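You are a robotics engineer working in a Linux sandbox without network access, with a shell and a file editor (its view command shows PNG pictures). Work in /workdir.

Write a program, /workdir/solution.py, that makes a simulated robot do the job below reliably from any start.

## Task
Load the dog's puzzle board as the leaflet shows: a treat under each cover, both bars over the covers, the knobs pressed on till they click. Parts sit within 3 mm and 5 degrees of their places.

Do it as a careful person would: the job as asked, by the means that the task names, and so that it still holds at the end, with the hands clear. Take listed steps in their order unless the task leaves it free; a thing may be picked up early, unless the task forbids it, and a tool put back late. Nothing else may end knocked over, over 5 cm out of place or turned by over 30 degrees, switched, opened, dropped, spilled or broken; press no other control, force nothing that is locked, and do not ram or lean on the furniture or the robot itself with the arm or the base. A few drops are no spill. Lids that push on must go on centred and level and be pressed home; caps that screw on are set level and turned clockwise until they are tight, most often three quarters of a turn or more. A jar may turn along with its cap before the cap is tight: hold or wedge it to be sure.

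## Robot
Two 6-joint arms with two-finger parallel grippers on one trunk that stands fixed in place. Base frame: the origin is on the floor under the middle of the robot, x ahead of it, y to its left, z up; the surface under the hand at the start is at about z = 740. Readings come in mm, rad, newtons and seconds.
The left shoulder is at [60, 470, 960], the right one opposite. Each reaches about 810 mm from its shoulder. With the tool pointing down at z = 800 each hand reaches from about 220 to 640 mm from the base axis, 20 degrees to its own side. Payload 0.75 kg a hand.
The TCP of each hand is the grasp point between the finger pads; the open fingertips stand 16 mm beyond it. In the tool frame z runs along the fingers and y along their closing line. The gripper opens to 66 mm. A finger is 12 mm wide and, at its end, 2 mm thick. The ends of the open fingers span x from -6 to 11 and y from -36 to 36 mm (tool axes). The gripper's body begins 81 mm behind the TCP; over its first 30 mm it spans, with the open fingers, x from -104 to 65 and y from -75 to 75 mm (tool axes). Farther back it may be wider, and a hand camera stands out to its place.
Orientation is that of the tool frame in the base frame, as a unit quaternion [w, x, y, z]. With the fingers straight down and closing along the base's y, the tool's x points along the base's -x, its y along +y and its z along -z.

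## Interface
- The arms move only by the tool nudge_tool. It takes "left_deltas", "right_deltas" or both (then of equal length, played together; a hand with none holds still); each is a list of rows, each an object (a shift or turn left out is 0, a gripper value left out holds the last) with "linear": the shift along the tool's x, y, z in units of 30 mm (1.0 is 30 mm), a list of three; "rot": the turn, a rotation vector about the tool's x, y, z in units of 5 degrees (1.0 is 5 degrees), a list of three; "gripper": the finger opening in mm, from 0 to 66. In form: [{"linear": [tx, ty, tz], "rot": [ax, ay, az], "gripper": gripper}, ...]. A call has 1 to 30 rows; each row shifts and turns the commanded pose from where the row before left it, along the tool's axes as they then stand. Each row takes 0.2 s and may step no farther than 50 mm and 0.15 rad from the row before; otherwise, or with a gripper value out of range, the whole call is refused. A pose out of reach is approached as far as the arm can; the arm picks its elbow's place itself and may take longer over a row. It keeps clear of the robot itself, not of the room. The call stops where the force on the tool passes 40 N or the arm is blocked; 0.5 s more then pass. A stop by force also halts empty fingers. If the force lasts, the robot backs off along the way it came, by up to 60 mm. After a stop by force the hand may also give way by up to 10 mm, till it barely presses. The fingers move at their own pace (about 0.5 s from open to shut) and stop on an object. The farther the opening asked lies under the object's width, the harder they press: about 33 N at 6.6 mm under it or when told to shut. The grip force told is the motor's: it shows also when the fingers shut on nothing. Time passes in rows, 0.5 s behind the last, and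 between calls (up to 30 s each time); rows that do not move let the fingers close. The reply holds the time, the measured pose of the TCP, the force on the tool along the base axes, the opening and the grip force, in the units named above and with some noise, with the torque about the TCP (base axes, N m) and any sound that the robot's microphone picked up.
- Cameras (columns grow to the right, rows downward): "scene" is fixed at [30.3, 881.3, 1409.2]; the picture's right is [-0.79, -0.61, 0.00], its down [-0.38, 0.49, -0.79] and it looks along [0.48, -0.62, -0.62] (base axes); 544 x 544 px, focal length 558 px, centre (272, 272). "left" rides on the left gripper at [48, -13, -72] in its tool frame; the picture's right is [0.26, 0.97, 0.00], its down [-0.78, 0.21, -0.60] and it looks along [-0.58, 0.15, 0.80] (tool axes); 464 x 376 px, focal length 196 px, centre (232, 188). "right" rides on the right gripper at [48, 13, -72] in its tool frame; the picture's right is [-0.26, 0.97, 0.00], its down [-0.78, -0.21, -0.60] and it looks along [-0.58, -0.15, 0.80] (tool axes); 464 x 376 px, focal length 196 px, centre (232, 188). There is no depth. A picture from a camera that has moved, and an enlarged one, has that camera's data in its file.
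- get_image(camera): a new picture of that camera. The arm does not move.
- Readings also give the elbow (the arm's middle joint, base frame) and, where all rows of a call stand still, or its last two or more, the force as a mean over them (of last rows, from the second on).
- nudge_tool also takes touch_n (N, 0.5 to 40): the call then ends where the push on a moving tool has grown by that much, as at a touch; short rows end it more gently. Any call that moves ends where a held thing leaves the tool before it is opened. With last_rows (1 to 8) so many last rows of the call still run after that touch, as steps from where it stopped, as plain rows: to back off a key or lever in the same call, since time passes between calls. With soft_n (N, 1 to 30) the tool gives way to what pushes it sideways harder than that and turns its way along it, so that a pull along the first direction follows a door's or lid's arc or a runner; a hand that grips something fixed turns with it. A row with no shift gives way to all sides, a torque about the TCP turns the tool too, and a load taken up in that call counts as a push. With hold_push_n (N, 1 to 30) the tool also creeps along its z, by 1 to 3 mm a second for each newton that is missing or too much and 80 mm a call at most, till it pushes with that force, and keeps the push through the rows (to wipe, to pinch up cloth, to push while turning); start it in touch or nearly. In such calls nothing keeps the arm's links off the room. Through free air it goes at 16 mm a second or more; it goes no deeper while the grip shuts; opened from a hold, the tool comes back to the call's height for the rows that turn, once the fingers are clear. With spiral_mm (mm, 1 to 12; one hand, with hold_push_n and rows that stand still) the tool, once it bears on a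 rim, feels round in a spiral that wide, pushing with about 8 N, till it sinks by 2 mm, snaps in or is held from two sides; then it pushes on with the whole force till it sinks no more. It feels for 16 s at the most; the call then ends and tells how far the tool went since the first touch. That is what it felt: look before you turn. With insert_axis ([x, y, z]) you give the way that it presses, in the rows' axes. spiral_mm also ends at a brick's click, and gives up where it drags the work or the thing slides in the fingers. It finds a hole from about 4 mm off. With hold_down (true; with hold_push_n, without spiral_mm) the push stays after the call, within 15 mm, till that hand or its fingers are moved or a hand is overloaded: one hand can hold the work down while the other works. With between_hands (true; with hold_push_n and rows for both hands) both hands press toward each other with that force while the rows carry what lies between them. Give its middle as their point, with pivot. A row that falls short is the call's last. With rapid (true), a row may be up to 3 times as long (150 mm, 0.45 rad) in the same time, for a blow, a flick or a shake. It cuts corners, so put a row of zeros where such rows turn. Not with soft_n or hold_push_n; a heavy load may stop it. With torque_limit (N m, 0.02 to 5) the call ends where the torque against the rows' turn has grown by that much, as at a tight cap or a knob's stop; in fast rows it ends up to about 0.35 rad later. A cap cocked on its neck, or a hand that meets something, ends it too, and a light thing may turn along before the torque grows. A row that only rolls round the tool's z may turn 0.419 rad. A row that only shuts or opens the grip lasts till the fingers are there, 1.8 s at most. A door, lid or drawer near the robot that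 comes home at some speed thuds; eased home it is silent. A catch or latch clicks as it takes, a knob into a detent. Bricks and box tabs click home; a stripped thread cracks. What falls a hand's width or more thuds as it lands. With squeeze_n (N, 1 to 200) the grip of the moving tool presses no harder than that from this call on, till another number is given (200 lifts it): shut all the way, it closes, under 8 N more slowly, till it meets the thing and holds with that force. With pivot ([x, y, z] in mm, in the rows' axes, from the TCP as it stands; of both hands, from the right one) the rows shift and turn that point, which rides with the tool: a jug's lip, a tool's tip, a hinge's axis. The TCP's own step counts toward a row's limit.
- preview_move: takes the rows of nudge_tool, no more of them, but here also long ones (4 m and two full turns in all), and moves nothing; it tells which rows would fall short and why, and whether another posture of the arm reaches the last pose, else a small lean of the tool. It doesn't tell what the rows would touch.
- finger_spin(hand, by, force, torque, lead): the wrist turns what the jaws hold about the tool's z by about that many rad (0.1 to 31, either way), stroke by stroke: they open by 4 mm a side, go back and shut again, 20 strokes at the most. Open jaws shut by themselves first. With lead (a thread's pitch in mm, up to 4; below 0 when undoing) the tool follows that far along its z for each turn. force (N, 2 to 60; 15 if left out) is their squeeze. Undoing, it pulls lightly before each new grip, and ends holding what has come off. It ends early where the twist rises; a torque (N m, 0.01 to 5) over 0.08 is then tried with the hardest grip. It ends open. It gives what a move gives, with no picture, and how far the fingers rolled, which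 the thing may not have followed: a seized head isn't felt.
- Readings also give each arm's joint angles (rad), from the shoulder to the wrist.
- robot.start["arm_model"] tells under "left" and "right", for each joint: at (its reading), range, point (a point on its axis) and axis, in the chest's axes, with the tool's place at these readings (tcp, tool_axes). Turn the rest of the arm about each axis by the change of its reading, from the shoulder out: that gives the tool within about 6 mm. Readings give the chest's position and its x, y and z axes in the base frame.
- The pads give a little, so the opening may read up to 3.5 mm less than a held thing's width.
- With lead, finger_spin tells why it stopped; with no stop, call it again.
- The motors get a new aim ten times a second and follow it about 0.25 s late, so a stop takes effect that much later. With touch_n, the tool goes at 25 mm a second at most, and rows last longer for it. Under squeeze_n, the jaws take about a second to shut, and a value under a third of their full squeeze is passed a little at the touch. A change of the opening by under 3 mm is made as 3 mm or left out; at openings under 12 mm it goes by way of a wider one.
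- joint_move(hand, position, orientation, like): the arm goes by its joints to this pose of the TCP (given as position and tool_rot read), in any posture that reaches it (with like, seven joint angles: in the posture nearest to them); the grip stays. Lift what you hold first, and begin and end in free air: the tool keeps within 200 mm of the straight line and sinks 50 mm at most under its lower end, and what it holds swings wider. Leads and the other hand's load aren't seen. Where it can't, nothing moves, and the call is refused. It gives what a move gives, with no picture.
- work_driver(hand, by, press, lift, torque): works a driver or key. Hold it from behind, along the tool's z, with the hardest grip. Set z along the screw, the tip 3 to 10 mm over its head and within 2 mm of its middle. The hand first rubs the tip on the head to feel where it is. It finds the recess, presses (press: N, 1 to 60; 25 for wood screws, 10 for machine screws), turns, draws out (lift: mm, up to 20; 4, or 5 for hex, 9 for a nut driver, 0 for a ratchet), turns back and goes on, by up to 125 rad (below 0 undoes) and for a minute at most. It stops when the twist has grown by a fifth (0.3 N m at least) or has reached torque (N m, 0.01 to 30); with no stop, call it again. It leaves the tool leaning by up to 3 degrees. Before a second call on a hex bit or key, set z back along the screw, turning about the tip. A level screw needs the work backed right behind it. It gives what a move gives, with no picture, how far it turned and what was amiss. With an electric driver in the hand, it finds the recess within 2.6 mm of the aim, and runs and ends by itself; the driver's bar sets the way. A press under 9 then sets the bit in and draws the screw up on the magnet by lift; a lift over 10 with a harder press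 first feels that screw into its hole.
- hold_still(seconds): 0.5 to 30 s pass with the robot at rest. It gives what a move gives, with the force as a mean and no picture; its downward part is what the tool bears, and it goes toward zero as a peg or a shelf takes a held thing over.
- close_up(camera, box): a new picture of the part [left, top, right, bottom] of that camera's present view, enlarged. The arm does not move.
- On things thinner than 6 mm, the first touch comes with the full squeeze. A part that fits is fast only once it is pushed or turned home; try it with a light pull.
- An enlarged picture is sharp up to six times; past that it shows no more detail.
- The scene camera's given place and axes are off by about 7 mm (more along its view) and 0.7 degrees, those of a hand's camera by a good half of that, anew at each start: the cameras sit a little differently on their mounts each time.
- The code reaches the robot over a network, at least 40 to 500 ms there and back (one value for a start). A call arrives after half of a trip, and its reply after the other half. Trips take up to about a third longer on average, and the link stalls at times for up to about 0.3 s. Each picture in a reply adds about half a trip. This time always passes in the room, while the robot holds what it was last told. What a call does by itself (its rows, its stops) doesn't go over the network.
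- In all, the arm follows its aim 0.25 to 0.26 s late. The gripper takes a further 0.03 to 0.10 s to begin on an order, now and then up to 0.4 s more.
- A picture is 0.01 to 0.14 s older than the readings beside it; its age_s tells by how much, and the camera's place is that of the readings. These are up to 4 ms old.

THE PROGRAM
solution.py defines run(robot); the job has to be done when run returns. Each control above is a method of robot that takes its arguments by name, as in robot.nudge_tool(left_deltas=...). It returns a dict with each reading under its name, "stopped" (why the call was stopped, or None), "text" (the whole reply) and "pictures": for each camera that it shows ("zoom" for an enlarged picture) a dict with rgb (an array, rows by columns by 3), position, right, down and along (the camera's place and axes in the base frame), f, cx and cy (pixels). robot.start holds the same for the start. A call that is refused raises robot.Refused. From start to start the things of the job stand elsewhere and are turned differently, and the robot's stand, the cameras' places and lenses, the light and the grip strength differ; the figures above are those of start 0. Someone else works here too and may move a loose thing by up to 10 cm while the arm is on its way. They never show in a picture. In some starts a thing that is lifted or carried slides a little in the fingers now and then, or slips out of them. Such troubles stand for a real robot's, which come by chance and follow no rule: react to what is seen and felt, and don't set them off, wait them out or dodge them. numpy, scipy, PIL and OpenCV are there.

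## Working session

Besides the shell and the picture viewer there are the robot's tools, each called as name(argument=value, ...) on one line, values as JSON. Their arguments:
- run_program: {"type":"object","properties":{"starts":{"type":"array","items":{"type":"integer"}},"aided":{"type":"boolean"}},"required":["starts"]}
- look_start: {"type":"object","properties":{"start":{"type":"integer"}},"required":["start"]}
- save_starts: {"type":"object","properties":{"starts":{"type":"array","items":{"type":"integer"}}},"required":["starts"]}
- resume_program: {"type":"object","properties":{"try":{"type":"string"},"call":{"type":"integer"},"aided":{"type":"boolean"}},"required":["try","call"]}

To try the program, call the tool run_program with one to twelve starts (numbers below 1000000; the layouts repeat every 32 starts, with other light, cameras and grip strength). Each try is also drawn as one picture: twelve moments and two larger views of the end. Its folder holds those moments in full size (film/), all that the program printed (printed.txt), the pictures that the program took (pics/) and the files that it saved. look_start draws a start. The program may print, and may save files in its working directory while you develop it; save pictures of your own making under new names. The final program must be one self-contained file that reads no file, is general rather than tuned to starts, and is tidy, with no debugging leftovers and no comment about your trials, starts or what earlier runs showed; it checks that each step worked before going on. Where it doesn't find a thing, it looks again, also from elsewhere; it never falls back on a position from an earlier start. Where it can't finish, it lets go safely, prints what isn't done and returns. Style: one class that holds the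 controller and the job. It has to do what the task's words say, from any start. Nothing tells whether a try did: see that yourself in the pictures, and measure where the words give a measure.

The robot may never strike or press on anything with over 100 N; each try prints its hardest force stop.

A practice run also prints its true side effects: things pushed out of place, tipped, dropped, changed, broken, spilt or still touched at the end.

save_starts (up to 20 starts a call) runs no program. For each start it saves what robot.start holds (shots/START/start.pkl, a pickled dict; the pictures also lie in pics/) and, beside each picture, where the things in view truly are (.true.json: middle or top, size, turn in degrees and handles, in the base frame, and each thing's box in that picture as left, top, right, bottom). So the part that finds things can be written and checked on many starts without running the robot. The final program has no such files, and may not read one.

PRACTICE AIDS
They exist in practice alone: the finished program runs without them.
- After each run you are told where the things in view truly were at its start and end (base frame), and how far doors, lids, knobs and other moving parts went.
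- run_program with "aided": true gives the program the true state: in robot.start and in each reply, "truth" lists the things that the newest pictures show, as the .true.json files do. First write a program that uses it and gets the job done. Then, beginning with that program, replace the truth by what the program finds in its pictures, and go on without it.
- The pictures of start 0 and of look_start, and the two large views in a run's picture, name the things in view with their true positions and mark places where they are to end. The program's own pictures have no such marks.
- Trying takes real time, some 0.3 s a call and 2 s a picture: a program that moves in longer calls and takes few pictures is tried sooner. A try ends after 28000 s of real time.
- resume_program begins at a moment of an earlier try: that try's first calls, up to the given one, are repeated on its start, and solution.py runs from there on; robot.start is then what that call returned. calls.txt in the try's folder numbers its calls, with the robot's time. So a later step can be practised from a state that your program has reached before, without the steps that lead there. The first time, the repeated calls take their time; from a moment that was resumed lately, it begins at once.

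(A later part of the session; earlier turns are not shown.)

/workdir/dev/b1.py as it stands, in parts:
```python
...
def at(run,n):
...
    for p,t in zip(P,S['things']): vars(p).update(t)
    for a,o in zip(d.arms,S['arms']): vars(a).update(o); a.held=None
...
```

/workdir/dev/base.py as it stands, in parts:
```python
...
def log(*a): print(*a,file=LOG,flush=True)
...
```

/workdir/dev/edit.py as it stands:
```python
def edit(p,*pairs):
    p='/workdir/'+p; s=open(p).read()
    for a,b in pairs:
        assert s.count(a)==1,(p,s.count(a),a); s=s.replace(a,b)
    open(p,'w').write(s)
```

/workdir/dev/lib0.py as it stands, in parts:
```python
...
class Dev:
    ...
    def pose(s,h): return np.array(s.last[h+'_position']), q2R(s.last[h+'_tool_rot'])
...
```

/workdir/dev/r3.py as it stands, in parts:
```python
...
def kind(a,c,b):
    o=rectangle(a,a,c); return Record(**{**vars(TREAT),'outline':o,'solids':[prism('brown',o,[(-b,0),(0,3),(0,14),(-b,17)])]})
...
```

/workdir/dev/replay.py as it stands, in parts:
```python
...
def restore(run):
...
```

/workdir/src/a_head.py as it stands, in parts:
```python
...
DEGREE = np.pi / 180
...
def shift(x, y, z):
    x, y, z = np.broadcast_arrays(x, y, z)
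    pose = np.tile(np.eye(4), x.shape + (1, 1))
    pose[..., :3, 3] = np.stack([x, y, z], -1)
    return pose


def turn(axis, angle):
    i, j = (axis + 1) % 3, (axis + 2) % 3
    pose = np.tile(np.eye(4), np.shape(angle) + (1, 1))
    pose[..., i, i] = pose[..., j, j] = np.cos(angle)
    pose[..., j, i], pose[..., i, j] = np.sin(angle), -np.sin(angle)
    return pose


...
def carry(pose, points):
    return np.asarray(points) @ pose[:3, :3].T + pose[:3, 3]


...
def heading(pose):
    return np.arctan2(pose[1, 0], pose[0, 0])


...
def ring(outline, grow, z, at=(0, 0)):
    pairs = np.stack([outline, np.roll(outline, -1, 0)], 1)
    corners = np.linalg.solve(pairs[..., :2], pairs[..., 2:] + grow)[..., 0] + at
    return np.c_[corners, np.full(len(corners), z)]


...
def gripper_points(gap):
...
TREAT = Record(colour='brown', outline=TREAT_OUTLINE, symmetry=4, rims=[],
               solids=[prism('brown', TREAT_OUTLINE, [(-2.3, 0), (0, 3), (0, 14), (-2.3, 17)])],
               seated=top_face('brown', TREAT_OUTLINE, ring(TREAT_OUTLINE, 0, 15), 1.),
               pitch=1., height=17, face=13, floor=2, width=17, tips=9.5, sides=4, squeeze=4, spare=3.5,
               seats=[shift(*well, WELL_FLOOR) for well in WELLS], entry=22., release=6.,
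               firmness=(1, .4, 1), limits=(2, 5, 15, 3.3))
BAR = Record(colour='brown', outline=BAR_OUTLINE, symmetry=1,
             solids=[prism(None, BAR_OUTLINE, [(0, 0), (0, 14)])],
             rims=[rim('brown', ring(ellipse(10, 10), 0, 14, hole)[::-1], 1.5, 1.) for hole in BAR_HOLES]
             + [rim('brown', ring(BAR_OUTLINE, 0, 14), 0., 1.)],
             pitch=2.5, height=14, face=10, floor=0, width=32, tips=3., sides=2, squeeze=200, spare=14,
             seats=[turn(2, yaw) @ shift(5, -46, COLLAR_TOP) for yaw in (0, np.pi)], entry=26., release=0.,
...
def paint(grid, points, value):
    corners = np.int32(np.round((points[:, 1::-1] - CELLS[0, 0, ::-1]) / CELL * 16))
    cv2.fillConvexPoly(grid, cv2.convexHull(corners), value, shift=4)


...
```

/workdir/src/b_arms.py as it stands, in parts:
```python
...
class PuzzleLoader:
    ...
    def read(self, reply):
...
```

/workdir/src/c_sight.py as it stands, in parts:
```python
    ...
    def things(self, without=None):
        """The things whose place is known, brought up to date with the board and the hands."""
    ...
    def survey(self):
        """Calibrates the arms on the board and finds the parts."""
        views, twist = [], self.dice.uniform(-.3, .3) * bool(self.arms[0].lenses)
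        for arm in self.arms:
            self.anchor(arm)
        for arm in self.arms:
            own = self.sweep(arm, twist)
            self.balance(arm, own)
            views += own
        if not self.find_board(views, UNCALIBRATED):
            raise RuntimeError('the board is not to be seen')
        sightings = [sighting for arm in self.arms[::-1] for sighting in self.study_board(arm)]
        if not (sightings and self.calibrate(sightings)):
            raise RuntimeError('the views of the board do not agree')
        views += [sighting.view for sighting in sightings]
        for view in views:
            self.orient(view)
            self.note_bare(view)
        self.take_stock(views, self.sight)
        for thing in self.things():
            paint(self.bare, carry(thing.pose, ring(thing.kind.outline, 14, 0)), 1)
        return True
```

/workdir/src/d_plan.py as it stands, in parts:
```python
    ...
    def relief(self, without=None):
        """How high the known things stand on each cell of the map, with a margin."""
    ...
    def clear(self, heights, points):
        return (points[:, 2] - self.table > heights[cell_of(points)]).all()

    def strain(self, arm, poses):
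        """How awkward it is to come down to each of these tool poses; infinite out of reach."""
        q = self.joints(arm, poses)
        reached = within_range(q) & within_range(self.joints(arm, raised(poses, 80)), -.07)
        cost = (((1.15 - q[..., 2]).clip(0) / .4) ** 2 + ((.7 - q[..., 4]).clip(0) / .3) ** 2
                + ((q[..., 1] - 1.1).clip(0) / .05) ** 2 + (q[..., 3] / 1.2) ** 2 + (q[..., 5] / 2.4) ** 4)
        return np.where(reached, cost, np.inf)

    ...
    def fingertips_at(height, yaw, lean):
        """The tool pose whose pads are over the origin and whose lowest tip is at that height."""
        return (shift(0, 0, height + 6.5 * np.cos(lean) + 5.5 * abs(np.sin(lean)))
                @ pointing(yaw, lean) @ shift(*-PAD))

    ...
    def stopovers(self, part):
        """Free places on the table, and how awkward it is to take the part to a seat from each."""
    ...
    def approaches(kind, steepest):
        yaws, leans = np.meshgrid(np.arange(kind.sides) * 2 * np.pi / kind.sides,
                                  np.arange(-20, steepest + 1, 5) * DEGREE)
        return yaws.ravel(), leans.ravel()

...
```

```bash
cd /workdir && cat dev/b2.py dev/b3.py dev/b1.py dev/base.py dev/tail_job.py dev/replay.py dev/resume.py dev/state.py; ls runs | tail -20
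```

```text
exec(open('dev/b1.py').read().split("if __name__")[0])
ims=[]
for a in sys.argv[1:]:
    run,n=a.split(':'); d=at(run,int(n)); bar=[p for p in d.parts if p.kind is BAR and p.seat is None and p.pose is not None][-1]
    first=at(run,70)
    for t in first.things(): paint(d.bare,carry(t.pose,ring(t.kind.outline,14,0)),1)
    p0=bar.pose; poses=[]
    for k in range(6):
        g=d.choose_grasp(bar,*d.stopovers(bar),55)
        if g: print('grasp ok',k,round(180-tilt(g.grasp)/DEGREE)); break
        p=d.choose_drag(bar)
        if not p: print('stuck'); break
        bar.pose=p.end; poses.append(p.end); print(p.path[0][:2,3],p.end[:2,3],round(heading(p.end)/DEGREE))
    bar.pose=p0; ims.append(picture(d,bar,poses))
mont(ims,'tmp/a.png',2)
exec(open('dev/b1.py').read().split("if __name__")[0])
for a in sys.argv[1:]:
    run,n=a.split(':'); d=at(run,int(n)); bar=[p for p in d.parts if p.kind is BAR and p.seat is None and p.pose is not None][-1]
    pl,c=d.stopovers(bar); print(a,len(pl),np.isfinite(c).sum(),d.board.pose[:2,3],heading(d.board.pose)/DEGREE)
    yaws,leans=d.approaches(BAR,45); G=d.fingertips_at(BAR.tips,yaws,leans); seats=d.board.pose@d.fittings(BAR)
    H=d.relief(bar); body=gripper_body(BAR)
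    for arm in d.arms:
        for g,y,l in zip(G,yaws,leans):
            s=d.strain(arm,seats@g)[0]
            if np.isfinite(s):
                P=carry(seats[0]@g,body); low=P[:,2]-d.table-H[cell_of(P)]
                print(arm.hand,round(y/DEGREE),round(l/DEGREE),round(s,1),'clear',low.min().round(1),body[low.argmin()],d.joints(arm,seats[0]@g))
exec(open('dev/replay.py').read())
def at(run,n):
    d,L=restore(run); m,S=[m for m in L['marks'] if m[0]>=n][0]; S=pickle.loads(S); P=[d.board]+d.parts
    for p,t in zip(P,S['things']): vars(p).update(t)
    for a,o in zip(d.arms,S['arms']): vars(a).update(o); a.held=None
    d.bare=np.unpackbits(S['bare'])[:d.bare.size].reshape(d.bare.shape).copy(); d.book_covers(); return d
def picture(d,thing,poses=()):
    room=d.room(thing); im=np.dstack([np.clip(room*6,0,255),d.relief(thing)*3,d.bare*90]).astype(np.uint8)
    im=cv2.resize(im,None,fx=2,fy=2,interpolation=cv2.INTER_NEAREST)
    for k,p in enumerate([thing.pose,*poses]):
        c=(carry(p,ring(thing.kind.outline,0,0))[:,1::-1]-CELLS[0,0,::-1])/CELL*2; cv2.polylines(im,[np.int32(c)],True,(255,255,255) if k==0 else (0,255,255),1)
    return im[::-1,::-1]
if __name__=='__main__' and len(sys.argv)>1:
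    ims=[]
    for a in sys.argv[1:]:
        run,n=a.split(':'); d=at(run,int(n)); bar=next(p for p in d.parts if p.kind is BAR and p.seat is None and p.pose is not None)
        ims.append(picture(d,bar))
    mont(ims,'tmp/a.png',1)


import pickle, time, traceback
LOG=open('log.txt','w')
def log(*a): print(*a,file=LOG,flush=True)
_track=track
def dg(t): return np.r_[t[:3],t[3:]/DEGREE]
class Spy:
    def __enter__(s):
        global track
        s.fits=[]; s.old=track
        def spy(*a,**k):
            f=s.old(*a,**k); f.guess,f.kind,f.screens=a[2],a[1],a[5] if len(a)>5 else (); s.fits.append(f); return f
        track=spy; return s.fits
    def __exit__(s,*a):
        global track
        track=s.old
class Eye:
    def __init__(s,robot): s.robot=robot; s.truth=None
    def __getattr__(s,k): return getattr(s.robot,k)
    def get_image(s,**k):
        r=s.robot.get_image(**k); s.truth=r.get('truth'); return r
class Dev(PuzzleLoader):
    views=[]; n=0; marks=[]
    def index(self,thing): return [p is thing for p in [self.board]+self.parts].index(True)
    def call(self,control,**k):
        self.n+=1; r=super().call(control,**k)
        extra=[l for l in r['text'].split('\n') if l.strip() and not l.startswith(('left_','right_','chest','t:','stops so far','stopped in','truth')) and 'joints allow a turn' not in l]
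        if r['stopped'] or extra: log(f'   [{self.n}] TEXT',(r['stopped'] or '').split(';')[0],'|',' | '.join(extra)[:300])
        return r
    def look(self,arm):
        self.n+=1; v=super().look(arm); v.n=self.n
        self.views.append(dict(n=self.n,hand=arm.hand,q=v.q,gap=v.gap,focal=v.focal,centre=v.centre,lens=v.lens,t=self.reply['t'],fits=[],truth=self.robot.truth,
            things=[(p.name,p.pose,p.seat) for p in [self.board]+self.parts])); return v
    def calibrate(self,sightings):
        ok=super().calibrate(sightings)
        log('calib',ok,len(sightings),self.table,np.array([norm(s.weight@to_twist(s.camera@inv(self.tool(s.view.arm,s.view.q)@s.view.arm.mount@s.view.lens)@self.board.pose)) for s in sightings]))
        return ok
    def survey(self):
        r=super().survey()
        for p in [self.board]+self.parts: log(p.name,None if p.pose is None else (p.pose[:3,3],round(heading(p.pose)/DEGREE,1)))
        return r
    def note(self,thing,f):
        self.views[-1]['fits'].append((self.index(thing),f.guess,f.pose,None,[(p.name,p.pose) for p in f.screens]))
    def refit(self,views,thing,*more,**kw):
        with Spy() as fits: ok=super().refit(views,thing,*more,**kw)
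        f=max(fits,key=lambda f:f.score); self.note(thing,f)
        log(f'   [{views[-1].n}] refit {thing.name} {ok} score {f.score:.2f} share {f.share:.2f} n{len(fits)} moved',dg(to_twist(inv(f.guess)@f.pose)),f'z {f.pose[2,3]-self.table:.1f}')
        if kw.get('looks'): log('   RESULT',thing.name,dg(to_twist(inv(f.guess)@f.pose)),f'{f.score:.2f}')
        return ok
    def gauge(self,arm,view,**k):
        u=arm.hold
        with Spy() as fits: super().gauge(arm,view,**k)
        slid=np.allclose(self.tool(arm)@arm.hold,fits[1].pose)
        off=lambda f: dg(to_twist(shift(*-PAD)@inv(self.tool(arm))@f.pose@inv(u)@shift(*PAD)))
        self.note(arm.held,fits[slid])
        log(f'   [{view.n}] gauge','SLID' if slid else '',arm.held.name,*[f'{f.score:.2f} {off(f)}' for f in fits[:2]])
    def trim(self,arm,goal,point,pace=4.):
        e=lambda: np.r_[carry(goal,point)-carry(self.tool(arm),point),to_twist(goal@inv(self.tool(arm)))[3:]/DEGREE]
        a=e(); super().trim(arm,goal,point,pace)
        log(f'      [{self.n}] trim',a,'->',e(),'F',arm.force.round())
    def glide(self,arm,goals,pace=25.):
        super().glide(arm,goals,pace)
        log(f'      [{self.n}] glide {arm.hand} to',goals[-1][:3,3],'miss',goals[-1][:3,3]-self.tool(arm)[:3,3],'q',arm.q)
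    def push(self,arm,force,*a,**k):
        b=self.tool(arm); super().push(arm,force,*a,**k); log(f'   [{self.n}] PUSH {force} moved',self.tool(arm)[:3,3]-b[:3,3],'clicked',self.pressed and self.pressed.clicked)
    def grip(self,arm,gap,squeeze=200):
        b=self.tool(arm); super().grip(arm,gap,squeeze); log(f'      [{self.n}] grip {gap} -> {arm.gap}',self.reply[arm.hand+'_finger_force'],'moved',self.tool(arm)[:3,3]-b[:3,3])
    def approach(self,arm,thing,grasp,gap,above):
        log(f'[{self.n}] APPROACH {thing.name} {arm.hand} at',thing.pose[:3,3],f'{heading(thing.pose)/DEGREE:.0f} tilt {tilt(thing.pose)/DEGREE:.0f} lean {180-tilt(grasp)/DEGREE:.0f} gap {gap} t {self.reply["t"]}')
        super().approach(arm,thing,grasp,gap,above); log('   arrived',dg(to_twist(inv(thing.pose@grasp)@self.tool(arm))))
    def fit(self,arm,seat):
        log(f'[{self.n}] FIT {arm.held.name} {arm.hand}',seat[:3,3],f'lean {180-tilt(arm.hold)/DEGREE:.0f}')
        super().fit(arm,seat)
    def let_go(self,arm):
        p=arm.held
        if p.seat is not None: log('   letgo',p.name,dg(to_twist(inv(self.board.pose@p.seat)@self.tool(arm)@arm.hold)))
        super().let_go(arm)
    def set_down(self,arm): log(f'[{self.n}] SETDOWN',arm.held.name); super().set_down(arm)
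    def search(self,part):
        log(f'[{self.n}] SEARCH',part.name,part.last,part.looks); before=[p.pose is None for p in self.parts]
        super().search(part)
        for p,b in zip(self.parts,before):
            if b!=(p.pose is None): log('   FOUND' if b else '   FORGOT',p.name,b and (p.pose[:3,3],round(heading(p.pose)/DEGREE),round(tilt(p.pose)/DEGREE)))
    def notice_treats(self,view):
        with Spy() as fits: r=super().notice_treats(view)
        for f in fits:
            if f.score>.7: log(f'   [{view.n}] WELL',(inv(self.board.pose)@f.guess)[:2,3],f'score {f.score:.2f} share {f.share:.2f}',dg(to_twist(inv(f.guess)@f.pose)))
        return r
    def choose_drag(self,thing):
        p=super().choose_drag(thing); log('DRAG',thing.name,thing.pose[:3,3],round(heading(thing.pose)/DEGREE),round(float(self.remoteness(thing,*np.atleast_1d(*flat(thing.pose)),self.room(thing))[0])),p and (p.path[0][:2,3],p.path[-1][:2,3]-p.path[0][:2,3],p.end[:2,3],round(heading(p.end)/DEGREE))); return p
    def persist(self,turns,step,*arguments):
        def wrapped(*a):
            self.marks.append((self.n,pickle.dumps(self.state())))
            try: return step(*a)
            except RuntimeError as e: log(f'[{self.n}] SETBACK',e); raise
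        return super().persist(turns,wrapped,*arguments)
    def state(self):
        P=[self.board]+self.parts
        return dict(arms=[{**vars(a),'held':a.held and self.index(a.held)} for a in self.arms],table=self.table,bare=np.packbits(self.bare),things=[{k:v for k,v in vars(p).items() if k!='kind'} for p in P])
    def restore(self,S):
        P=[self.board]+self.parts
        for p,t in zip(P,S['things']): vars(p).update(t)
        for a,o in zip(self.arms,S['arms']): vars(a).update(o); a.held=a.held and P[a.held]
        self.table=S['table']; self.bare=np.unpackbits(S['bare'])[:self.bare.size].reshape(self.bare.shape).copy()
        self.book_covers()

def begin(robot,cls=None):
    np.set_printoptions(precision=1,suppress=True,linewidth=250,floatmode='fixed')
    if RESUME:
        import base64,zlib
        n,S,model=pickle.loads(zlib.decompress(base64.b64decode(RESUME)))
        robot.start.setdefault('arm_model',model)
    d=(cls or Dev)(Eye(robot))
    if RESUME:
        d.n=n; d.restore(pickle.loads(S)); d.survey=lambda:True
        if any(p.grasps for p in d.parts): d.draw_board=lambda:True
    return d
def end(d): pickle.dump(dict(views=d.views,marks=d.marks,state=d.state()),open('log.pkl','wb'))
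_centre=PuzzleLoader.centre
def centre(self,treat,off): log(f'[{self.n}] CENTRE',treat.seat[:2,3],dg(off)); _centre(self,treat,off)
Dev.centre=centre
def run(robot):
    d=begin(robot); t=time.process_time()
    try: d.work()
    except Exception as e: print('ERR',traceback.format_exc()[-900:]); log('ERR',e)
    print('cpu',round(time.process_time()-t),'t',d.reply['t'],'fitted',sum(p.seat is not None for p in d.parts))
    end(d)
import sys,pickle,glob,json; sys.path.insert(0,'dev'); sys.path.insert(0,'.')
from mont import mont
from PIL import Image
exec(compile(''.join(open(f).read() for f in sorted(glob.glob('src/*.py'))),'core','exec'))
np.set_printoptions(precision=2,suppress=True,linewidth=200)
class Fake:
    Refused=ValueError
    def __init__(s): s.start=pickle.load(open('shots/0/start.pkl','rb'))
def rundir(run): return glob.glob(f'runs/{run}*')[0] if not run.startswith('runs') else run
def restore(run):
    run=f'runs/{run}'; L=pickle.load(open(f'{run}/log.pkl','rb')); d=PuzzleLoader(Fake()); S=L['state']; d.run=run
    P=[d.board]+d.parts
    for p,t in zip(P,S['things']): vars(p).update(t)
    for a,o in zip(d.arms,S['arms']): vars(a).update(o); a.held=None
    d.table=S['table']; d.bare=np.unpackbits(S['bare'])[:d.bare.size].reshape(d.bare.shape).copy()
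    d.V={o['n']:o for o in L['views']}
    files=sorted((f for f in glob.glob(f'{run}/pics/*.png') if '/000_' not in f),key=lambda f:int(f.split('/')[-1].split('_')[0]))
    for o,f in zip(L['views'][::-1],files[::-1]): o['file']=f
    return d,L
def getview(d,n):
    o=d.V[n]; rgb=np.array(Image.open(o['file']).convert('RGB'))
    v=Record(**o,raw=rgb,rgb=cv2.GaussianBlur(np.float32(rgb),(0,0),.7),arm=d.arms[o['hand']=='right']); d.orient(v)
    for p,t in zip([d.board]+d.parts,o['things']): p.pose,p.seat=t[1],t[2]
    d.board.kind=board_kind([p.kind for p in d.parts if p.seat is not None])
    return v
KINDS={'treat':TREAT,'bar':BAR,'knob':KNOB,**COVERS}
def scr(d,lst): return [Record(pose=p,kind=d.board.kind if n=='board' else KINDS[n]) for n,p in lst]
def overlay(v,kind=None,pose=None,screens=(),scale=1,im=None):
    if im is None:
        im=v.raw.copy(); im[cv2.morphologyEx(v.open,cv2.MORPH_GRADIENT,np.ones((2,2)))>0]=(255,255,0)
        im=cv2.resize(im,None,fx=scale,fy=scale,interpolation=cv2.INTER_CUBIC)
    if kind is not None:
        E=edges(v,kind,pose,1.5,screens)
        for e,u in zip(E,(pixels(v,carry(pose,E[:,:3]))+.5)*scale-.5):
            cv2.circle(im,(int(u[0]*16),int(u[1]*16)),14,(0,255,255) if e[8] and abs(e[6])<.5+.8*e[7] else (255,0,255),-1,cv2.LINE_AA,4)
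    return im
def fitpic(d,n,scale=2,crop=None):
    v=getview(d,n); im=overlay(v,scale=scale); P=[d.board]+d.parts
    for k,g,p,sp,sc in v.fits: im=overlay(v,P[k].kind,p,scr(d,sc),scale,im)
    if crop:
        k,g,p,sp,sc=next((f for f in v.fits if f[0]),v.fits[0]); c=np.int32(pixels(v,carry(p,[0,0,8]))*scale); h=crop*scale//2
        c=np.clip(c,h,np.array(im.shape[1::-1])-h); im=im[c[1]-h:c[1]+h,c[0]-h:c[0]+h].copy()
    cv2.putText(im,str(n),(4,16),0,.55,(255,255,255),2); return im
import sys,pickle,zlib,base64
# usage: resume.py RUN n  (the last mark at or before n) | resume.py none
if sys.argv[1]=='none': open('dev/state.py','w').write('\nRESUME=None\n'); sys.exit()
L=pickle.load(open(f'runs/{sys.argv[1]}/log.pkl','rb'))
n,S=[m for m in L['marks'] if m[0]<=int(sys.argv[2])][-1]
model=pickle.load(open('shots/0/start.pkl','rb'))['arm_model']
open('dev/state.py','w').write('\nRESUME=%r\n'%base64.b64encode(zlib.compress(pickle.dumps((n,S,model)))).decode()); print('resume at call',n)

RESUME=None
023_start14
023_start15
023_start7
023_start8
024_start13
024_start7
024_start8
025_start13
026_start13
026_start7
026_start8
027_start13
027_start7
027_start8
028_start0
028_start1
028_start2
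028_start3
028_start4
028_start5
```

```bash
cd /workdir && python3 - <<'E'
exec(open('dev/edit.py').read())
edit('src/c_sight.py',("""        for thing in self.things():
            paint(self.bare, carry(thing.pose, ring(thing.kind.outline, 14, 0)), 1)
""","""        for thing in self.things():
            if thing.kind is not TREAT:  # under the treats is their tray
                paint(self.bare, carry(thing.pose, ring(thing.kind.outline, 14, 0)), 1)
"""))
edit('dev/b2.py',("for t in first.things(): paint(","for t in first.things():\n        if t.kind is not TREAT: paint("))
E
cat > dev/b4.py <<'E'
exec(open('dev/b1.py').read().split("if __name__")[0])
for a in sys.argv[1:]:
    run,n=a.split(':'); d=at(run,int(n)); bar=[p for p in d.parts if p.kind is BAR and p.seat is None and p.pose is not None][-1]
    first=at(run,70)
    for t in first.things():
        if t.kind is not TREAT: paint(d.bare,carry(t.pose,ring(t.kind.outline,14,0)),1)
    pl,c=d.stopovers(bar); print(a,'bar',bar.pose[:2,3],round(heading(bar.pose)/DEGREE),len(pl),np.isfinite(c).sum(),'board',d.board.pose[:2,3],heading(d.board.pose)/DEGREE)
    ok=np.isfinite(c)
    print(np.c_[pl[ok][:,:2,3],[heading(p)/DEGREE for p in pl[ok]],c[ok]][np.argsort(c[ok])][::4].round())
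    yaws,leans=d.approaches(BAR,55); G=d.fingertips_at(BAR.tips,yaws,leans); H=d.relief(bar)
    for arm in d.arms:
        for g,y,l in zip(G,yaws,leans):
            s=d.strain(arm,bar.pose@g[None])[0]
            if np.isfinite(s):
                t=d.strain(arm,pl@g)+c
                print(arm.hand,round(y/DEGREE),round(l/DEGREE),round(s,1),'places',np.isfinite(t).sum(),[d.clear(H,carry(bar.pose@g,gripper_points(gap))) for gap in (54,42)])
E
python3 dev/b4.py 028_start1:638 028_start2:719 028_start2:698
```

```text
028_start1:638 bar [ 375.05 -113.19] -7 500 288 board [364.21  26.58] -8.634724165731527
[[ 461.  359. -100.    0.]
 [ 456.  401. -125.    0.]
 [ 460.  415.  114.    0.]
 [ 464.  289.  154.    0.]
 [ 410.  245.  -21.    0.]
 [ 484.  433.  -38.    1.]
 [ 459.  367.   -4.    1.]
 [ 507.  423.  138.    1.]
 [ 414.  248. -162.    1.]
 [ 495.  474.  -40.    1.]
 [ 468.  482.  153.    1.]
 [ 488.  336.  135.    1.]
 [ 501.  464. -143.    1.]
 [ 459.  243.  158.    1.]
 [ 497.  329.   74.    1.]
 [ 425.  373.  -94.    1.]
 [ 471.  243. -179.    1.]
 [ 483.  429.   33.    1.]
 [ 448.  463.  154.    2.]
 [ 405.  349. -159.    2.]
 [ 513.  324. -110.    2.]
 [ 521.  319.  158.    2.]
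 [ 422.  433. -105.    2.]
 [ 392.  286.   53.    2.]
 [ 526.  353.   -4.    2.]
 [ 529.  356.   -6.    2.]
 [ 424.  469.  -30.    2.]
 [ 375.  307.   54.    2.]
 [ 504.  535.   18.    3.]
 [ 533.  426.  156.    3.]
 [ 536.  313.  -25.    3.]
 [ 528.  284.  -46.    3.]
 [ 446.  490. -131.    3.]
 [ 533.  353.    7.    3.]
 [ 406.  431.   31.    3.]
 [ 469.  580.   -2.    4.]
 [ 539.  291.  126.    4.]
 [ 385.  398. -123.    4.]
 [ 550.  314.  160.    4.]
 [ 527.  258.  123.    4.]
 [ 461.  195.  -24.    4.]
 [ 557.  316.  157.    4.]
 [ 534.  463.   86.    5.]
 [ 550.  282.  -33.    5.]
 [ 548.  300.   51.    5.]
 [ 569.  463.  111.    5.]
 [ 525.  497.  -49.    5.]
 [ 564.  429. -116.    6.]
 [ 544.  275.  -80.    6.]
 [ 572.  421. -110.    6.]
 [ 566.  359.  177.    6.]
 [ 573.  298.  153.    7.]
 [ 601.  397.  -46.    7.]
 [ 364.  413.   19.    7.]
 [ 596.  436.  -65.    8.]
 [ 605.  414.  -43.    8.]
 [ 595.  317.  137.    9.]
 [ 592.  301.  -28.    9.]
 [ 612.  536.   18.   10.]
 [ 556.  188.  157.   10.]
 [ 594.  245.  119.   11.]
 [ 278.  297. -113.   12.]
 [ 627.  327.    8.   12.]
 [ 596.  259. -102.   13.]
 [ 588.  227.    8.   14.]
 [ 653.  534.   15.   14.]
 [ 569.  152.  -64.   15.]
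 [ 598.  210. -149.   16.]
 [ 618.  206.  -85.   17.]
 [ 667.  312.  179.   18.]
 [ 649.  277.   38.   18.]
 [ 586.  131.  -38.   20.]]
right 0 -20 0.1 places 0 [np.False_, np.False_]
right 180 -20 0.4 places 0 [np.False_, np.False_]
right 0 -15 0.1 places 0 [np.False_, np.False_]
right 180 -15 0.4 places 0 [np.False_, np.False_]
right 0 -10 0.0 places 0 [np.False_, np.False_]
right 180 -10 0.5 places 0 [np.False_, np.False_]
right 0 -5 0.0 places 0 [np.False_, np.False_]
right 180 -5 0.6 places 0 [np.False_, np.False_]
right 0 0 0.0 places 0 [np.False_, np.False_]
right 180 0 0.7 places 0 [np.False_, np.False_]
right 0 5 0.0 places 0 [np.False_, np.False_]
right 180 5 0.9 places 0 [np.False_, np.False_]
right 0 10 0.1 places 0 [np.False_, np.False_]
right 180 10 1.0 places 0 [np.False_, np.False_]
right 0 15 0.1 places 0 [np.False_, np.False_]
right 180 15 1.1 places 0 [np.False_, np.False_]
right 0 20 0.3 places 0 [np.False_, np.False_]
right 180 20 1.2 places 0 [np.False_, np.False_]
right 0 25 0.5 places 0 [np.False_, np.False_]
right 180 25 1.2 places 0 [np.False_, np.False_]
right 0 30 0.8 places 0 [np.False_, np.False_]
right 180 30 1.3 places 0 [np.False_, np.False_]
right 0 35 1.1 places 0 [np.False_, np.False_]
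right 180 35 1.4 places 0 [np.False_, np.False_]
right 0 40 1.4 places 0 [np.False_, np.False_]
right 180 40 1.6 places 0 [np.False_, np.False_]
right 0 45 1.8 places 0 [np.False_, np.False_]
right 180 45 3.0 places 0 [np.False_, np.False_]
right 0 50 2.1 places 0 [np.False_, np.False_]
right 0 55 2.4 places 0 [np.False_, np.False_]
028_start2:719 bar [ 730.61 -420.98] -105 500 264 board [386.4  29.8] -33.836179119742006
[[ 483.  429.   33.    0.]
 [ 488.  389.   -4.    1.]
 [ 514.  420.   10.    1.]
 [ 424.  224.  144.    1.]
 [ 519.  496.   18.    1.]
 [ 434.  394. -120.    1.]
 [ 452.  446.   69.    1.]
 [ 422.  385.   41.    1.]
 [ 533.  426.  156.    2.]
 [ 519.  472.  -48.    2.]
 [ 534.  514. -165.    2.]
 [ 435.  236.  126.    2.]
 [ 544.  473.  -15.    2.]
 [ 546.  451.  132.    2.]
 [ 529.  371. -176.    2.]
 [ 528.  535. -175.    2.]
 [ 431.  351. -174.    3.]
 [ 529.  417.  125.    3.]
 [ 461.  195.  -24.    3.]
 [ 554.  417.  127.    3.]
 [ 446.  490. -131.    3.]
 [ 526.  353.   -4.    3.]
 [ 460.  191.  -22.    3.]
 [ 463.  447.   -6.    4.]
 [ 563.  443.   40.    4.]
 [ 575.  469.  152.    4.]
 [ 577.  444.  154.    4.]
 [ 509.  510.  180.    4.]
 [ 569.  452.  -69.    4.]
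 [ 485.  459.  -14.    5.]
 [ 532.  456.   83.    5.]
 [ 490.  174.  -31.    5.]
 [ 574.  547.  173.    5.]
 [ 533.  353.    7.    5.]
 [ 371.  311.  102.    6.]
 [ 377.  456.   64.    6.]
 [ 597.  491.   23.    6.]
 [ 589.  448.   53.    6.]
 [ 606.  451. -180.    7.]
 [ 605.  479.  143.    7.]
 [ 611.  489.  167.    7.]
 [ 384.  461.  -99.    8.]
 [ 612.  490.   28.    8.]
 [ 611.  415.  -79.    8.]
 [ 616.  408. -162.    9.]
 [ 621.  419.    4.    9.]
 [ 610.  461. -103.   10.]
 [ 614.  336.  141.   10.]
 [ 530.  172.  -36.   10.]
 [ 640.  424. -168.   11.]
 [ 637.  408.  171.   11.]
 [ 629.  350.  -79.   12.]
 [ 607.  325.  -83.   12.]
 [ 544.  159.  -14.   13.]
 [ 625.  479.  119.   13.]
 [ 618.  336.  -94.   14.]
 [ 636.  370.  -97.   14.]
 [ 655.  403.   23.   15.]
 [ 657.  473.  122.   15.]
 [ 676.  471.  166.   16.]
 [ 680.  436. -146.   17.]
 [ 620.  268. -100.   17.]
 [ 669.  445.  -60.   18.]
 [ 623.  230. -149.   19.]
 [ 613.  213.  -92.   21.]
 [ 618.  206.  -85.   22.]]
028_start2:698 bar [ 769.   -419.57] -92 500 264 board [386.4  29.8] -33.836179119742006
[[ 483.  429.   33.    0.]
 [ 488.  389.   -4.    1.]
 [ 514.  420.   10.    1.]
 [ 424.  224.  144.    1.]
 [ 519.  496.   18.    1.]
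 [ 434.  394. -120.    1.]
 [ 452.  446.   69.    1.]
 [ 422.  385.   41.    1.]
 [ 533.  426.  156.    2.]
 [ 519.  472.  -48.    2.]
 [ 534.  514. -165.    2.]
 [ 435.  236.  126.    2.]
 [ 544.  473.  -15.    2.]
 [ 546.  451.  132.    2.]
 [ 529.  371. -176.    2.]
 [ 528.  535. -175.    2.]
 [ 431.  351. -174.    3.]
 [ 529.  417.  125.    3.]
 [ 461.  195.  -24.    3.]
 [ 554.  417.  127.    3.]
 [ 446.  490. -131.    3.]
 [ 526.  353.   -4.    3.]
 [ 460.  191.  -22.    3.]
 [ 463.  447.   -6.    4.]
 [ 563.  443.   40.    4.]
 [ 575.  469.  152.    4.]
 [ 577.  444.  154.    4.]
 [ 509.  510.  180.    4.]
 [ 569.  452.  -69.    4.]
 [ 485.  459.  -14.    5.]
 [ 532.  456.   83.    5.]
 [ 490.  174.  -31.    5.]
 [ 574.  547.  173.    5.]
 [ 533.  353.    7.    5.]
 [ 371.  311.  102.    6.]
 [ 377.  456.   64.    6.]
 [ 597.  491.   23.    6.]
 [ 589.  448.   53.    6.]
 [ 606.  451. -180.    7.]
 [ 605.  479.  143.    7.]
 [ 611.  489.  167.    7.]
 [ 384.  461.  -99.    8.]
 [ 612.  490.   28.    8.]
 [ 611.  415.  -79.    8.]
 [ 616.  408. -162.    9.]
 [ 621.  419.    4.    9.]
 [ 610.  461. -103.   10.]
 [ 614.  336.  141.   10.]
 [ 530.  172.  -36.   10.]
 [ 640.  424. -168.   11.]
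 [ 637.  408.  171.   11.]
 [ 629.  350.  -79.   12.]
 [ 607.  325.  -83.   12.]
 [ 544.  159.  -14.   13.]
 [ 625.  479.  119.   13.]
 [ 618.  336.  -94.   14.]
 [ 636.  370.  -97.   14.]
 [ 655.  403.   23.   15.]
 [ 657.  473.  122.   15.]
 [ 676.  471.  166.   16.]
 [ 680.  436. -146.   17.]
 [ 620.  268. -100.   17.]
 [ 669.  445.  -60.   18.]
 [ 623.  230. -149.   19.]
 [ 613.  213.  -92.   21.]
 [ 618.  206.  -85.   22.]]
```

```bash
cd /workdir && cat > dev/b5.py <<'E'
exec(open('dev/b1.py').read().split("if __name__")[0])
import os,re
for run in sorted(os.listdir('runs')):
    if run<'016': continue
    try: d,L=restore(run)
    except Exception as e: continue
    if d.board.pose is None: continue
    txt=open(f'runs/{run}/log.txt').read()
    out=[]
    for off in (0,20,38):
      yaws,leans=d.approaches(BAR,30); G=d.fingertips_at(BAR.tips,yaws,leans); G=np.concatenate([shift(o,0,0)@G for o in (-off,off)])
      out.append([[round(float(d.strain(arm,d.board.pose@s@G).min()),1) for s in BAR.seats] for arm in d.arms])
    print(run,d.board.pose[:2,3].round(),round(heading(d.board.pose)/DEGREE),*out,re.findall(r'^bar \(array\(\[(.*?)\]\), (.*?)\)',txt,re.M))
E
python3 dev/b5.py
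```

```text
016_start14 [356.  -0.] 1 [[0.5, 0.0], [0.0, 0.3]] [[0.4, 0.0], [0.0, 0.2]] [[0.3, 0.0], [0.0, 0.2]] [(' 628.0, -150.5,  739.0', 'np.float64(6.0'), (' 517.8, -402.1,  739.9', 'np.float64(1.8')]
016_start3 [308.  51.] -84 [[0.0, 0.0], [0.0, 0.1]] [[0.0, 0.0], [0.0, 0.1]] [[0.0, 0.0], [0.0, 0.0]] [(' 495.0, -140.5,  740.1', 'np.float64(174.4'), (' 549.2, -205.1,  737.8', 'np.float64(179.3')]
016_start5 [313.  -8.] -99 [[0.0, 0.0], [0.0, 0.0]] [[0.0, 0.0], [0.0, 0.0]] [[0.0, 0.0], [0.0, 0.0]] [(' 463.1, -289.3,  739.5', 'np.float64(-178.3'), (' 566.3, -227.6,  737.6', 'np.float64(0.6')]
016_start7 [373.   6.] -6 [[0.2, 0.0], [0.0, 1.0]] [[0.2, 0.0], [0.0, 0.8]] [[0.1, 0.0], [0.0, 0.7]] [(' 422.8, -309.0,  740.6', 'np.float64(-175.8'), (' 491.2, -195.1,  739.1', 'np.float64(-178.9')]
019_start3 [304.  48.] -83 [[0.0, 0.0], [0.0, 0.1]] [[0.0, 0.0], [0.0, 0.1]] [[0.0, 0.0], [0.0, 0.0]] []
020_start3 [305.  46.] -82 [[0.0, 0.0], [0.0, 0.1]] [[0.0, 0.0], [0.0, 0.1]] [[0.0, 0.0], [0.0, 0.0]] []
021_start0 [327.  22.] -99 [[0.0, 0.0], [0.0, 0.0]] [[0.0, 0.0], [0.0, 0.0]] [[0.0, 0.0], [0.0, 0.0]] [('571.8, -79.0, 739.5', 'np.float64(9.9'), (' 534.1, -157.5,  740.0', 'np.float64(-176.9')]
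021_start1 [360.  29.] -6 [[0.1, 0.0], [0.0, 1.9]] [[0.1, 0.0], [0.0, 1.5]] [[0.0, 0.0], [0.0, 1.3]] [(' 474.0, -156.0,  739.9', 'np.float64(-7.5'), (' 543.1, -244.9,  737.6', 'np.float64(3.5')]
021_start2 [369.  19.] -10 [[0.1, 0.0], [0.0, 2.3]] [[0.1, 0.0], [0.1, 1.8]] [[0.1, 0.0], [0.1, 1.6]] [(' 616.7, -205.6,  740.5', 'np.float64(3.9'), (' 772.1, -420.5,  738.9', 'np.float64(-93.1')]
021_start4 [295.   8.] 89 [[0.0, 0.0], [0.0, 0.0]] [[0.0, 0.0], [0.0, 0.0]] [[0.0, 0.0], [0.0, 0.0]] [(' 391.3, -287.3,  740.0', 'np.float64(-176.9'), ('640.1, -85.2, 740.6', 'np.float64(-108.1')]
022_start3 [338.  57.] -72 [[0.0, 0.0], [0.0, 0.7]] [[0.0, 0.0], [0.0, 0.4]] [[0.0, 0.0], [0.0, 0.3]] [(' 547.3, -202.6,  741.1', 'np.float64(-179.7'), (' 495.8, -140.3,  741.7', 'np.float64(174.4')]
022_start34 [362.  -3.] -2 [[0.4, 0.0], [0.0, 0.4]] [[0.3, 0.0], [0.0, 0.3]] [[0.3, 0.0], [0.0, 0.3]] [(' 616.7, -206.8,  742.0', 'np.float64(4.0'), (' 769.5, -420.6,  741.5', 'np.float64(-93.1')]
022_start36 [296.  14.] 91 [[0.0, 0.0], [0.0, 0.0]] [[0.0, 0.0], [0.0, 0.0]] [[0.0, 0.0], [0.0, 0.0]] [(' 391.3, -288.1,  743.1', 'np.float64(-177.0'), ('636.8, -88.2, 743.9', 'np.float64(-108.3')]
022_start5 [311.  -3.] -95 [[0.0, 0.0], [0.0, 0.0]] [[0.0, 0.0], [0.0, 0.0]] [[0.0, 0.0], [0.0, 0.0]] [(' 463.2, -289.6,  740.6', 'np.float64(-178.3'), (' 564.4, -230.0,  741.3', 'np.float64(0.8')]
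022_start6 [433.  34.] -65 [[0.0, 0.0], [0.2, inf]] [[0.0, 0.0], [0.2, inf]] [[0.0, 0.0], [0.1, inf]] [(' 560.0, -179.4,  741.0', 'np.float64(-5.4'), (' 339.0, -261.2,  743.2', 'np.float64(86.9')]
022_start9 [350.  10.] 1 [[0.3, 0.0], [0.0, 0.5]] [[0.2, 0.0], [0.0, 0.4]] [[0.2, 0.0], [0.0, 0.3]] [(' 484.4, -210.2,  740.9', 'np.float64(3.1'), (' 544.3, -310.1,  742.3', 'np.float64(167.1')]
023_start10 [355.  23.] 178 [[0.0, 0.2], [0.9, 0.0]] [[0.0, 0.1], [0.8, 0.0]] [[0.0, 0.1], [0.6, 0.0]] [(' 324.9, -315.5,  742.8', 'np.float64(-86.1'), (' 565.3, -181.2,  741.3', 'np.float64(6.1')]
023_start11 [351. -11.] -176 [[0.0, 0.8], [0.2, 0.0]] [[0.0, 0.6], [0.1, 0.0]] [[0.0, 0.6], [0.1, 0.0]] [(' 570.4, -199.6,  741.7', 'np.float64(-3.9'), (' 542.5, -271.8,  742.2', 'np.float64(179.4')]
023_start12 [304.   2.] -87 [[0.0, 0.0], [0.0, 0.0]] [[0.0, 0.0], [0.0, 0.0]] [[0.0, 0.0], [0.0, 0.0]] [(' 525.3, -204.2,  742.1', 'np.float64(175.3'), (' 569.7, -133.6,  742.4', 'np.float64(-0.0')]
023_start13 [358.   7.] -180 [[0.0, 0.3], [0.5, 0.0]] [[0.0, 0.2], [0.4, 0.0]] [[0.0, 0.2], [0.3, 0.0]] [(' 555.2, -191.1,  741.3', 'np.float64(-8.0'), (' 511.0, -255.9,  741.2', 'np.float64(178.8')]
023_start14 [370.   2.] -3 [[0.4, 0.0], [0.0, 0.5]] [[0.3, 0.0], [0.0, 0.4]] [[0.2, 0.0], [0.0, 0.4]] [(' 625.8, -151.1,  742.6', 'np.float64(6.2'), (' 518.0, -402.2,  741.9', 'np.float64(2.8')]
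023_start15 [361.   8.] 174 [[0.0, 0.2], [0.8, 0.0]] [[0.0, 0.2], [0.7, 0.0]] [[0.0, 0.1], [0.6, 0.0]] [(' 573.6, -306.7,  742.2', 'np.float64(176.6'), (' 375.8, -216.2,  742.3', 'np.float64(12.3')]
023_start7 [368.   2.] -11 [[0.2, 0.0], [0.0, 1.2]] [[0.1, 0.0], [0.1, 1.1]] [[0.1, 0.0], [0.1, 1.0]] [(' 422.6, -309.0,  743.4', 'np.float64(-175.9'), (' 490.0, -191.5,  741.8', 'np.float64(-179.0')]
023_start8 [296.   7.] 89 [[0.0, 0.0], [0.0, 0.0]] [[0.0, 0.0], [0.0, 0.0]] [[0.0, 0.0], [0.0, 0.0]] [('546.1, -96.1, 741.5', 'np.float64(1.2'), (' 563.9, -153.1,  743.0', 'np.float64(179.9')]
024_start13 [355.   6.] -180 [[0.0, 0.3], [0.5, 0.0]] [[0.0, 0.2], [0.4, 0.0]] [[0.0, 0.2], [0.3, 0.0]] [(' 555.3, -190.3,  743.0', 'np.float64(-8.3'), (' 510.3, -257.3,  741.4', 'np.float64(178.7')]
024_start7 [369.   1.] -12 [[0.2, 0.0], [0.1, 1.3]] [[0.1, 0.0], [0.1, 1.1]] [[0.1, 0.0], [0.1, 1.0]] [(' 490.8, -192.2,  740.7', 'np.float64(-179.1'), (' 422.1, -308.3,  741.5', 'np.float64(-176.0')]
024_start8 [310.   0.] 86 [[0.0, 0.0], [0.0, 0.0]] [[0.0, 0.0], [0.0, 0.0]] [[0.0, 0.0], [0.0, 0.0]] [(' 563.6, -153.2,  743.0', 'np.float64(179.9'), ('545.4, -96.0, 741.9', 'np.float64(1.2')]
025_start13 [355.   6.] -180 [[0.0, 0.3], [0.5, 0.0]] [[0.0, 0.2], [0.4, 0.0]] [[0.0, 0.2], [0.3, 0.0]] []
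026_start13 [354.   6.] -180 [[0.0, 0.3], [0.5, 0.0]] [[0.0, 0.2], [0.4, 0.0]] [[0.0, 0.2], [0.3, 0.0]] [(' 555.2, -191.0,  741.7', 'np.float64(-7.9'), (' 510.4, -257.1,  741.8', 'np.float64(178.6')]
026_start7 [372.  -3.] -11 [[0.2, 0.0], [0.0, 1.0]] [[0.2, 0.0], [0.0, 0.9]] [[0.1, 0.0], [0.1, 0.9]] [(' 491.5, -193.2,  740.7', 'np.float64(-179.0'), (' 422.2, -308.5,  741.5', 'np.float64(-175.9')]
026_start8 [289.  -3.] 90 [[0.0, 0.0], [0.0, 0.0]] [[0.0, 0.0], [0.0, 0.0]] [[0.0, 0.0], [0.0, 0.0]] [(' 566.8, -151.3,  741.3', 'np.float64(-180.0'), ('546.1, -94.5, 741.5', 'np.float64(1.2')]
027_start13 [355.   5.] -179 [[0.0, 0.3], [0.4, 0.0]] [[0.0, 0.2], [0.4, 0.0]] [[0.0, 0.2], [0.3, 0.0]] [(' 555.5, -190.4,  742.3', 'np.float64(-8.3'), (' 510.5, -257.2,  741.6', 'np.float64(178.7')]
027_start7 [369.   0.] -11 [[0.2, 0.0], [0.0, 1.1]] [[0.1, 0.0], [0.0, 1.0]] [[0.1, 0.0], [0.1, 0.9]] [(' 491.0, -191.9,  741.1', 'np.float64(-178.9'), (' 422.5, -307.9,  741.8', 'np.float64(-176.0')]
027_start8 [313.  11.] 76 [[0.0, 0.0], [0.0, 0.0]] [[0.0, 0.0], [0.0, 0.0]] [[0.0, 0.0], [0.0, 0.0]] [('545.4, -96.1, 741.5', 'np.float64(1.2'), (' 566.8, -151.1,  740.8', 'np.float64(179.5')]
028_start0 [351.  42.] 7 [[0.1, 0.0], [0.0, 0.9]] [[0.1, 0.0], [0.0, 0.6]] [[0.1, 0.0], [0.0, 0.5]] [('569.1, -77.8, 742.0', 'np.float64(10.0'), (' 532.5, -156.2,  742.4', 'np.float64(-177.0')]
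028_start1 [364.  27.] -9 [[0.1, 0.0], [0.1, inf]] [[0.1, 0.0], [0.0, 2.2]] [[0.0, 0.0], [0.1, 1.8]] [(' 472.3, -153.0,  741.0', 'np.float64(-8.0'), (' 541.0, -246.3,  741.2', 'np.float64(3.1')]
028_start2 [386.  30.] -34 [[0.0, 0.0], [0.2, inf]] [[0.0, 0.0], [0.2, inf]] [[0.0, 0.0], [0.2, inf]] [(' 614.9, -205.5,  741.8', 'np.float64(3.7'), (' 769.0, -419.6,  741.0', 'np.float64(-92.5')]
028_start3 [345.  57.] -71 [[0.0, 0.0], [0.0, 0.9]] [[0.0, 0.0], [0.0, 0.6]] [[0.0, 0.0], [0.0, 0.4]] [(' 547.3, -202.5,  740.9', 'np.float64(-179.8'), (' 495.8, -140.4,  741.0', 'np.float64(174.4')]
028_start4 [298.  11.] 89 [[0.0, 0.0], [0.0, 0.0]] [[0.0, 0.0], [0.0, 0.0]] [[0.0, 0.0], [0.0, 0.0]] [(' 392.2, -286.4,  741.8', 'np.float64(-177.0'), ('636.0, -86.0, 742.4', 'np.float64(-108.2')]
028_start5 [314.  -0.] -95 [[0.0, 0.0], [0.0, 0.0]] [[0.0, 0.0], [0.0, 0.0]] [[0.0, 0.0], [0.0, 0.0]] [(' 564.4, -230.1,  741.1', 'np.float64(0.7'), (' 462.9, -288.4,  741.1', 'np.float64(-178.4')]
```

```bash
cd /workdir && cat > dev/b6.py <<'E'
exec(open('dev/b1.py').read().split("if __name__")[0])
d=at('028_start1',70); arm=d.arms[1]
for z,steep in ((44,30),(0,30),(0,55)):
  G=d.fingertips_at(BAR.tips,*d.approaches(BAR,steep))
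  for ang in range(0,91,15):
    R=np.arange(500,800,2.); c=np.array([d.strain(arm,shift(60+r*.5,-470+r*.866,d.table+z)@turn(2,(60+ang)*DEGREE)@G).min() for r in R])
    print(z,steep,ang,round(np.cos(ang*DEGREE)**2,2),R[np.isfinite(c)].max(),R[c<1].max())
E
python3 dev/b6.py; grep -E "SETBACK|DRAG|SETDOWN|FIT bar" runs/022_start6/log.txt | cut -c1-200; tail -3 runs/022_start6/printed.txt; grep -E "DRAG" runs/028_start[12]/log.txt | cut -c1-220
```

```text
44 30 0 1.0 696.0 684.0
44 30 15 0.93 692.0 678.0
44 30 30 0.75 680.0 666.0
44 30 45 0.5 662.0 644.0
44 30 60 0.25 638.0 618.0
44 30 75 0.07 610.0 588.0
44 30 90 0.0 588.0 576.0
0 30 0 1.0 694.0 680.0
0 30 15 0.93 688.0 676.0
0 30 30 0.75 676.0 662.0
0 30 45 0.5 658.0 642.0
0 30 60 0.25 634.0 616.0
0 30 75 0.07 608.0 590.0
0 30 90 0.0 596.0 578.0
0 55 0 1.0 734.0 692.0
0 55 15 0.93 730.0 688.0
0 55 30 0.75 708.0 680.0
0 55 45 0.5 674.0 652.0
0 55 60 0.25 638.0 618.0
0 55 75 0.07 608.0 590.0
0 55 90 0.0 596.0 578.0
DRAG board [553.0  64.6 740.5] -99 248 (array([-29.5, -45.1]), array([ 47.2, -33.9]), array([527.7,  40.0]), -94)
DRAG board [538.3  48.9 741.1] -95 225 (array([-104.7,  -43.7]), array([  52.0, -139.1]), array([453.0,  38.2]), -72)
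DRAG board [462.6  47.5 741.3] -70 149 (array([-27.6, -45.1]), array([ 11.6, -67.3]), array([420.0,  26.3]), -66)
DRAG board [433.6  32.6 741.5] -67 119 None
[240] SETDOWN treat
[292] SETBACK a part has slipped out of the left hand
[486] FIT bar right [  5.0 -46.0  44.0] lean 15
[524] SETDOWN bar
[552] FIT bar left [-5.0 46.0 44.0] lean 9
[651] SETBACK the knob did not go in
[667] SETBACK the right arm fell short
Setback: the right arm fell short.
The puzzle board is loaded.
cpu 127 t 1288.8 fitted 16
runs/028_start1/log.txt:DRAG board [460.2  47.3 740.6] -27 140 (array([-43.6,  45.3]), array([-110.8,  -99.1]), array([352.4,  22.8]), -9)
runs/028_start1/log.txt:DRAG board [362.7  27.9 741.1] -9 57 None
runs/028_start1/log.txt:DRAG bar [ 472.3 -153.0  741.0] -8 40 (array([42.3,  0.8]), array([-49.4, -20.7]), array([ 424.3, -164.2]), -10)
runs/028_start1/log.txt:DRAG bar [ 465.4 -112.8  741.7] -10 60 (array([-33.9,   2.2]), array([-93.0, -15.6]), array([ 375.6, -111.9]), -8)
runs/028_start1/log.txt:DRAG bar [ 375.0 -113.2  742.6] -7 0 None
runs/028_start1/log.txt:DRAG bar [ 375.3 -113.2  741.6] -7 0 None
runs/028_start1/log.txt:DRAG bar [ 375.5 -113.0  741.4] -7 0 None
runs/028_start1/log.txt:DRAG bar [ 375.5 -113.1  741.8] -7 0 None
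runs/028_start1/log.txt:DRAG bar [ 375.3 -113.1  742.4] -7 0 None
runs/028_start1/log.txt:DRAG bar [ 375.2 -113.2  742.4] -7 0 None
runs/028_start1/log.txt:DRAG bar [ 375.5 -113.2  741.6] -7 0 None
runs/028_start1/log.txt:DRAG bar [ 375.8 -113.2  741.2] -7 0 None
runs/028_start1/log.txt:DRAG bar [ 376.1 -113.4  742.1] -7 0 None
runs/028_start1/log.txt:DRAG bar [ 375.3 -113.1  742.5] -7 0 None
runs/028_start1/log.txt:DRAG bar [ 376.0 -113.2  742.2] -7 0 None
runs/028_start1/log.txt:DRAG bar [ 375.6 -112.9  741.8] -7 0 None
runs/028_start1/log.txt:DRAG bar [ 375.7 -113.1  742.4] -7 0 None
runs/028_start1/log.txt:DRAG bar [ 375.6 -113.4  742.3] -7 0 None
runs/028_start2/log.txt:DRAG board [529.8 -42.7 741.0] 4 213 (array([-104.1,  -44.3]), array([-49.1,  96.2]), array([495.3,   4.3]), -13)
runs/028_start2/log.txt:DRAG board [516.0  -1.7 741.6] -12 188 (array([-105.3,  -44.5]), array([-169.4,   56.3]), array([379.6,  45.6]), -28)
runs/028_start2/log.txt:DRAG board [409.4  41.1 741.3] -27 95 (array([ 46.2, -44.7]), array([-43.1, -37.2]), array([376.8,  32.5]), -32)
runs/028_start2/log.txt:DRAG board [386.2  30.2 741.2] -34 76 None
runs/028_start2/log.txt:DRAG bar [ 769.0 -419.6  741.0] -92 231 (array([41.1, -4.8]), array([  2.2, -50.7]), array([ 723.2, -420.0]), -98)
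runs/028_start2/log.txt:DRAG bar [ 730.6 -421.0  741.6] -105 192 None
runs/028_start2/log.txt:DRAG bar [ 731.3 -421.0  741.1] -105 193 None
runs/028_start2/log.txt:DRAG bar [ 731.2 -421.0  741.1] -105 193 None
runs/028_start2/log.txt:DRAG bar [ 731.3 -421.2  741.2] -105 193 None
runs/028_start2/log.txt:DRAG bar [ 730.9 -420.9  741.0] -105 193 None
runs/028_start2/log.txt:DRAG bar [ 731.2 -421.3  741.1] -105 193 None
runs/028_start2/log.txt:DRAG bar [ 731.0 -421.2  741.2] -105 193 None
runs/028_start2/log.txt:DRAG bar [ 731.2 -420.3  741.3] -105 193 None
runs/028_start2/log.txt:DRAG bar [ 730.8 -421.1  741.1] -105 193 None
runs/028_start2/log.txt:DRAG bar [ 730.4 -420.9  742.4] -105 192 None
runs/028_start2/log.txt:DRAG bar [ 731.4 -421.4  741.1] -105 193 None
runs/028_start2/log.txt:DRAG bar [ 731.3 -421.1  741.2] -105 193 None
runs/028_start2/log.txt:DRAG bar [ 731.4 -420.2  741.3] -105 193 None
runs/028_start2/log.txt:DRAG bar [ 731.0 -421.0  740.9] -105 193 None
runs/028_start2/log.txt:DRAG bar [ 731.1 -420.7  741.2] -105 193 None
```

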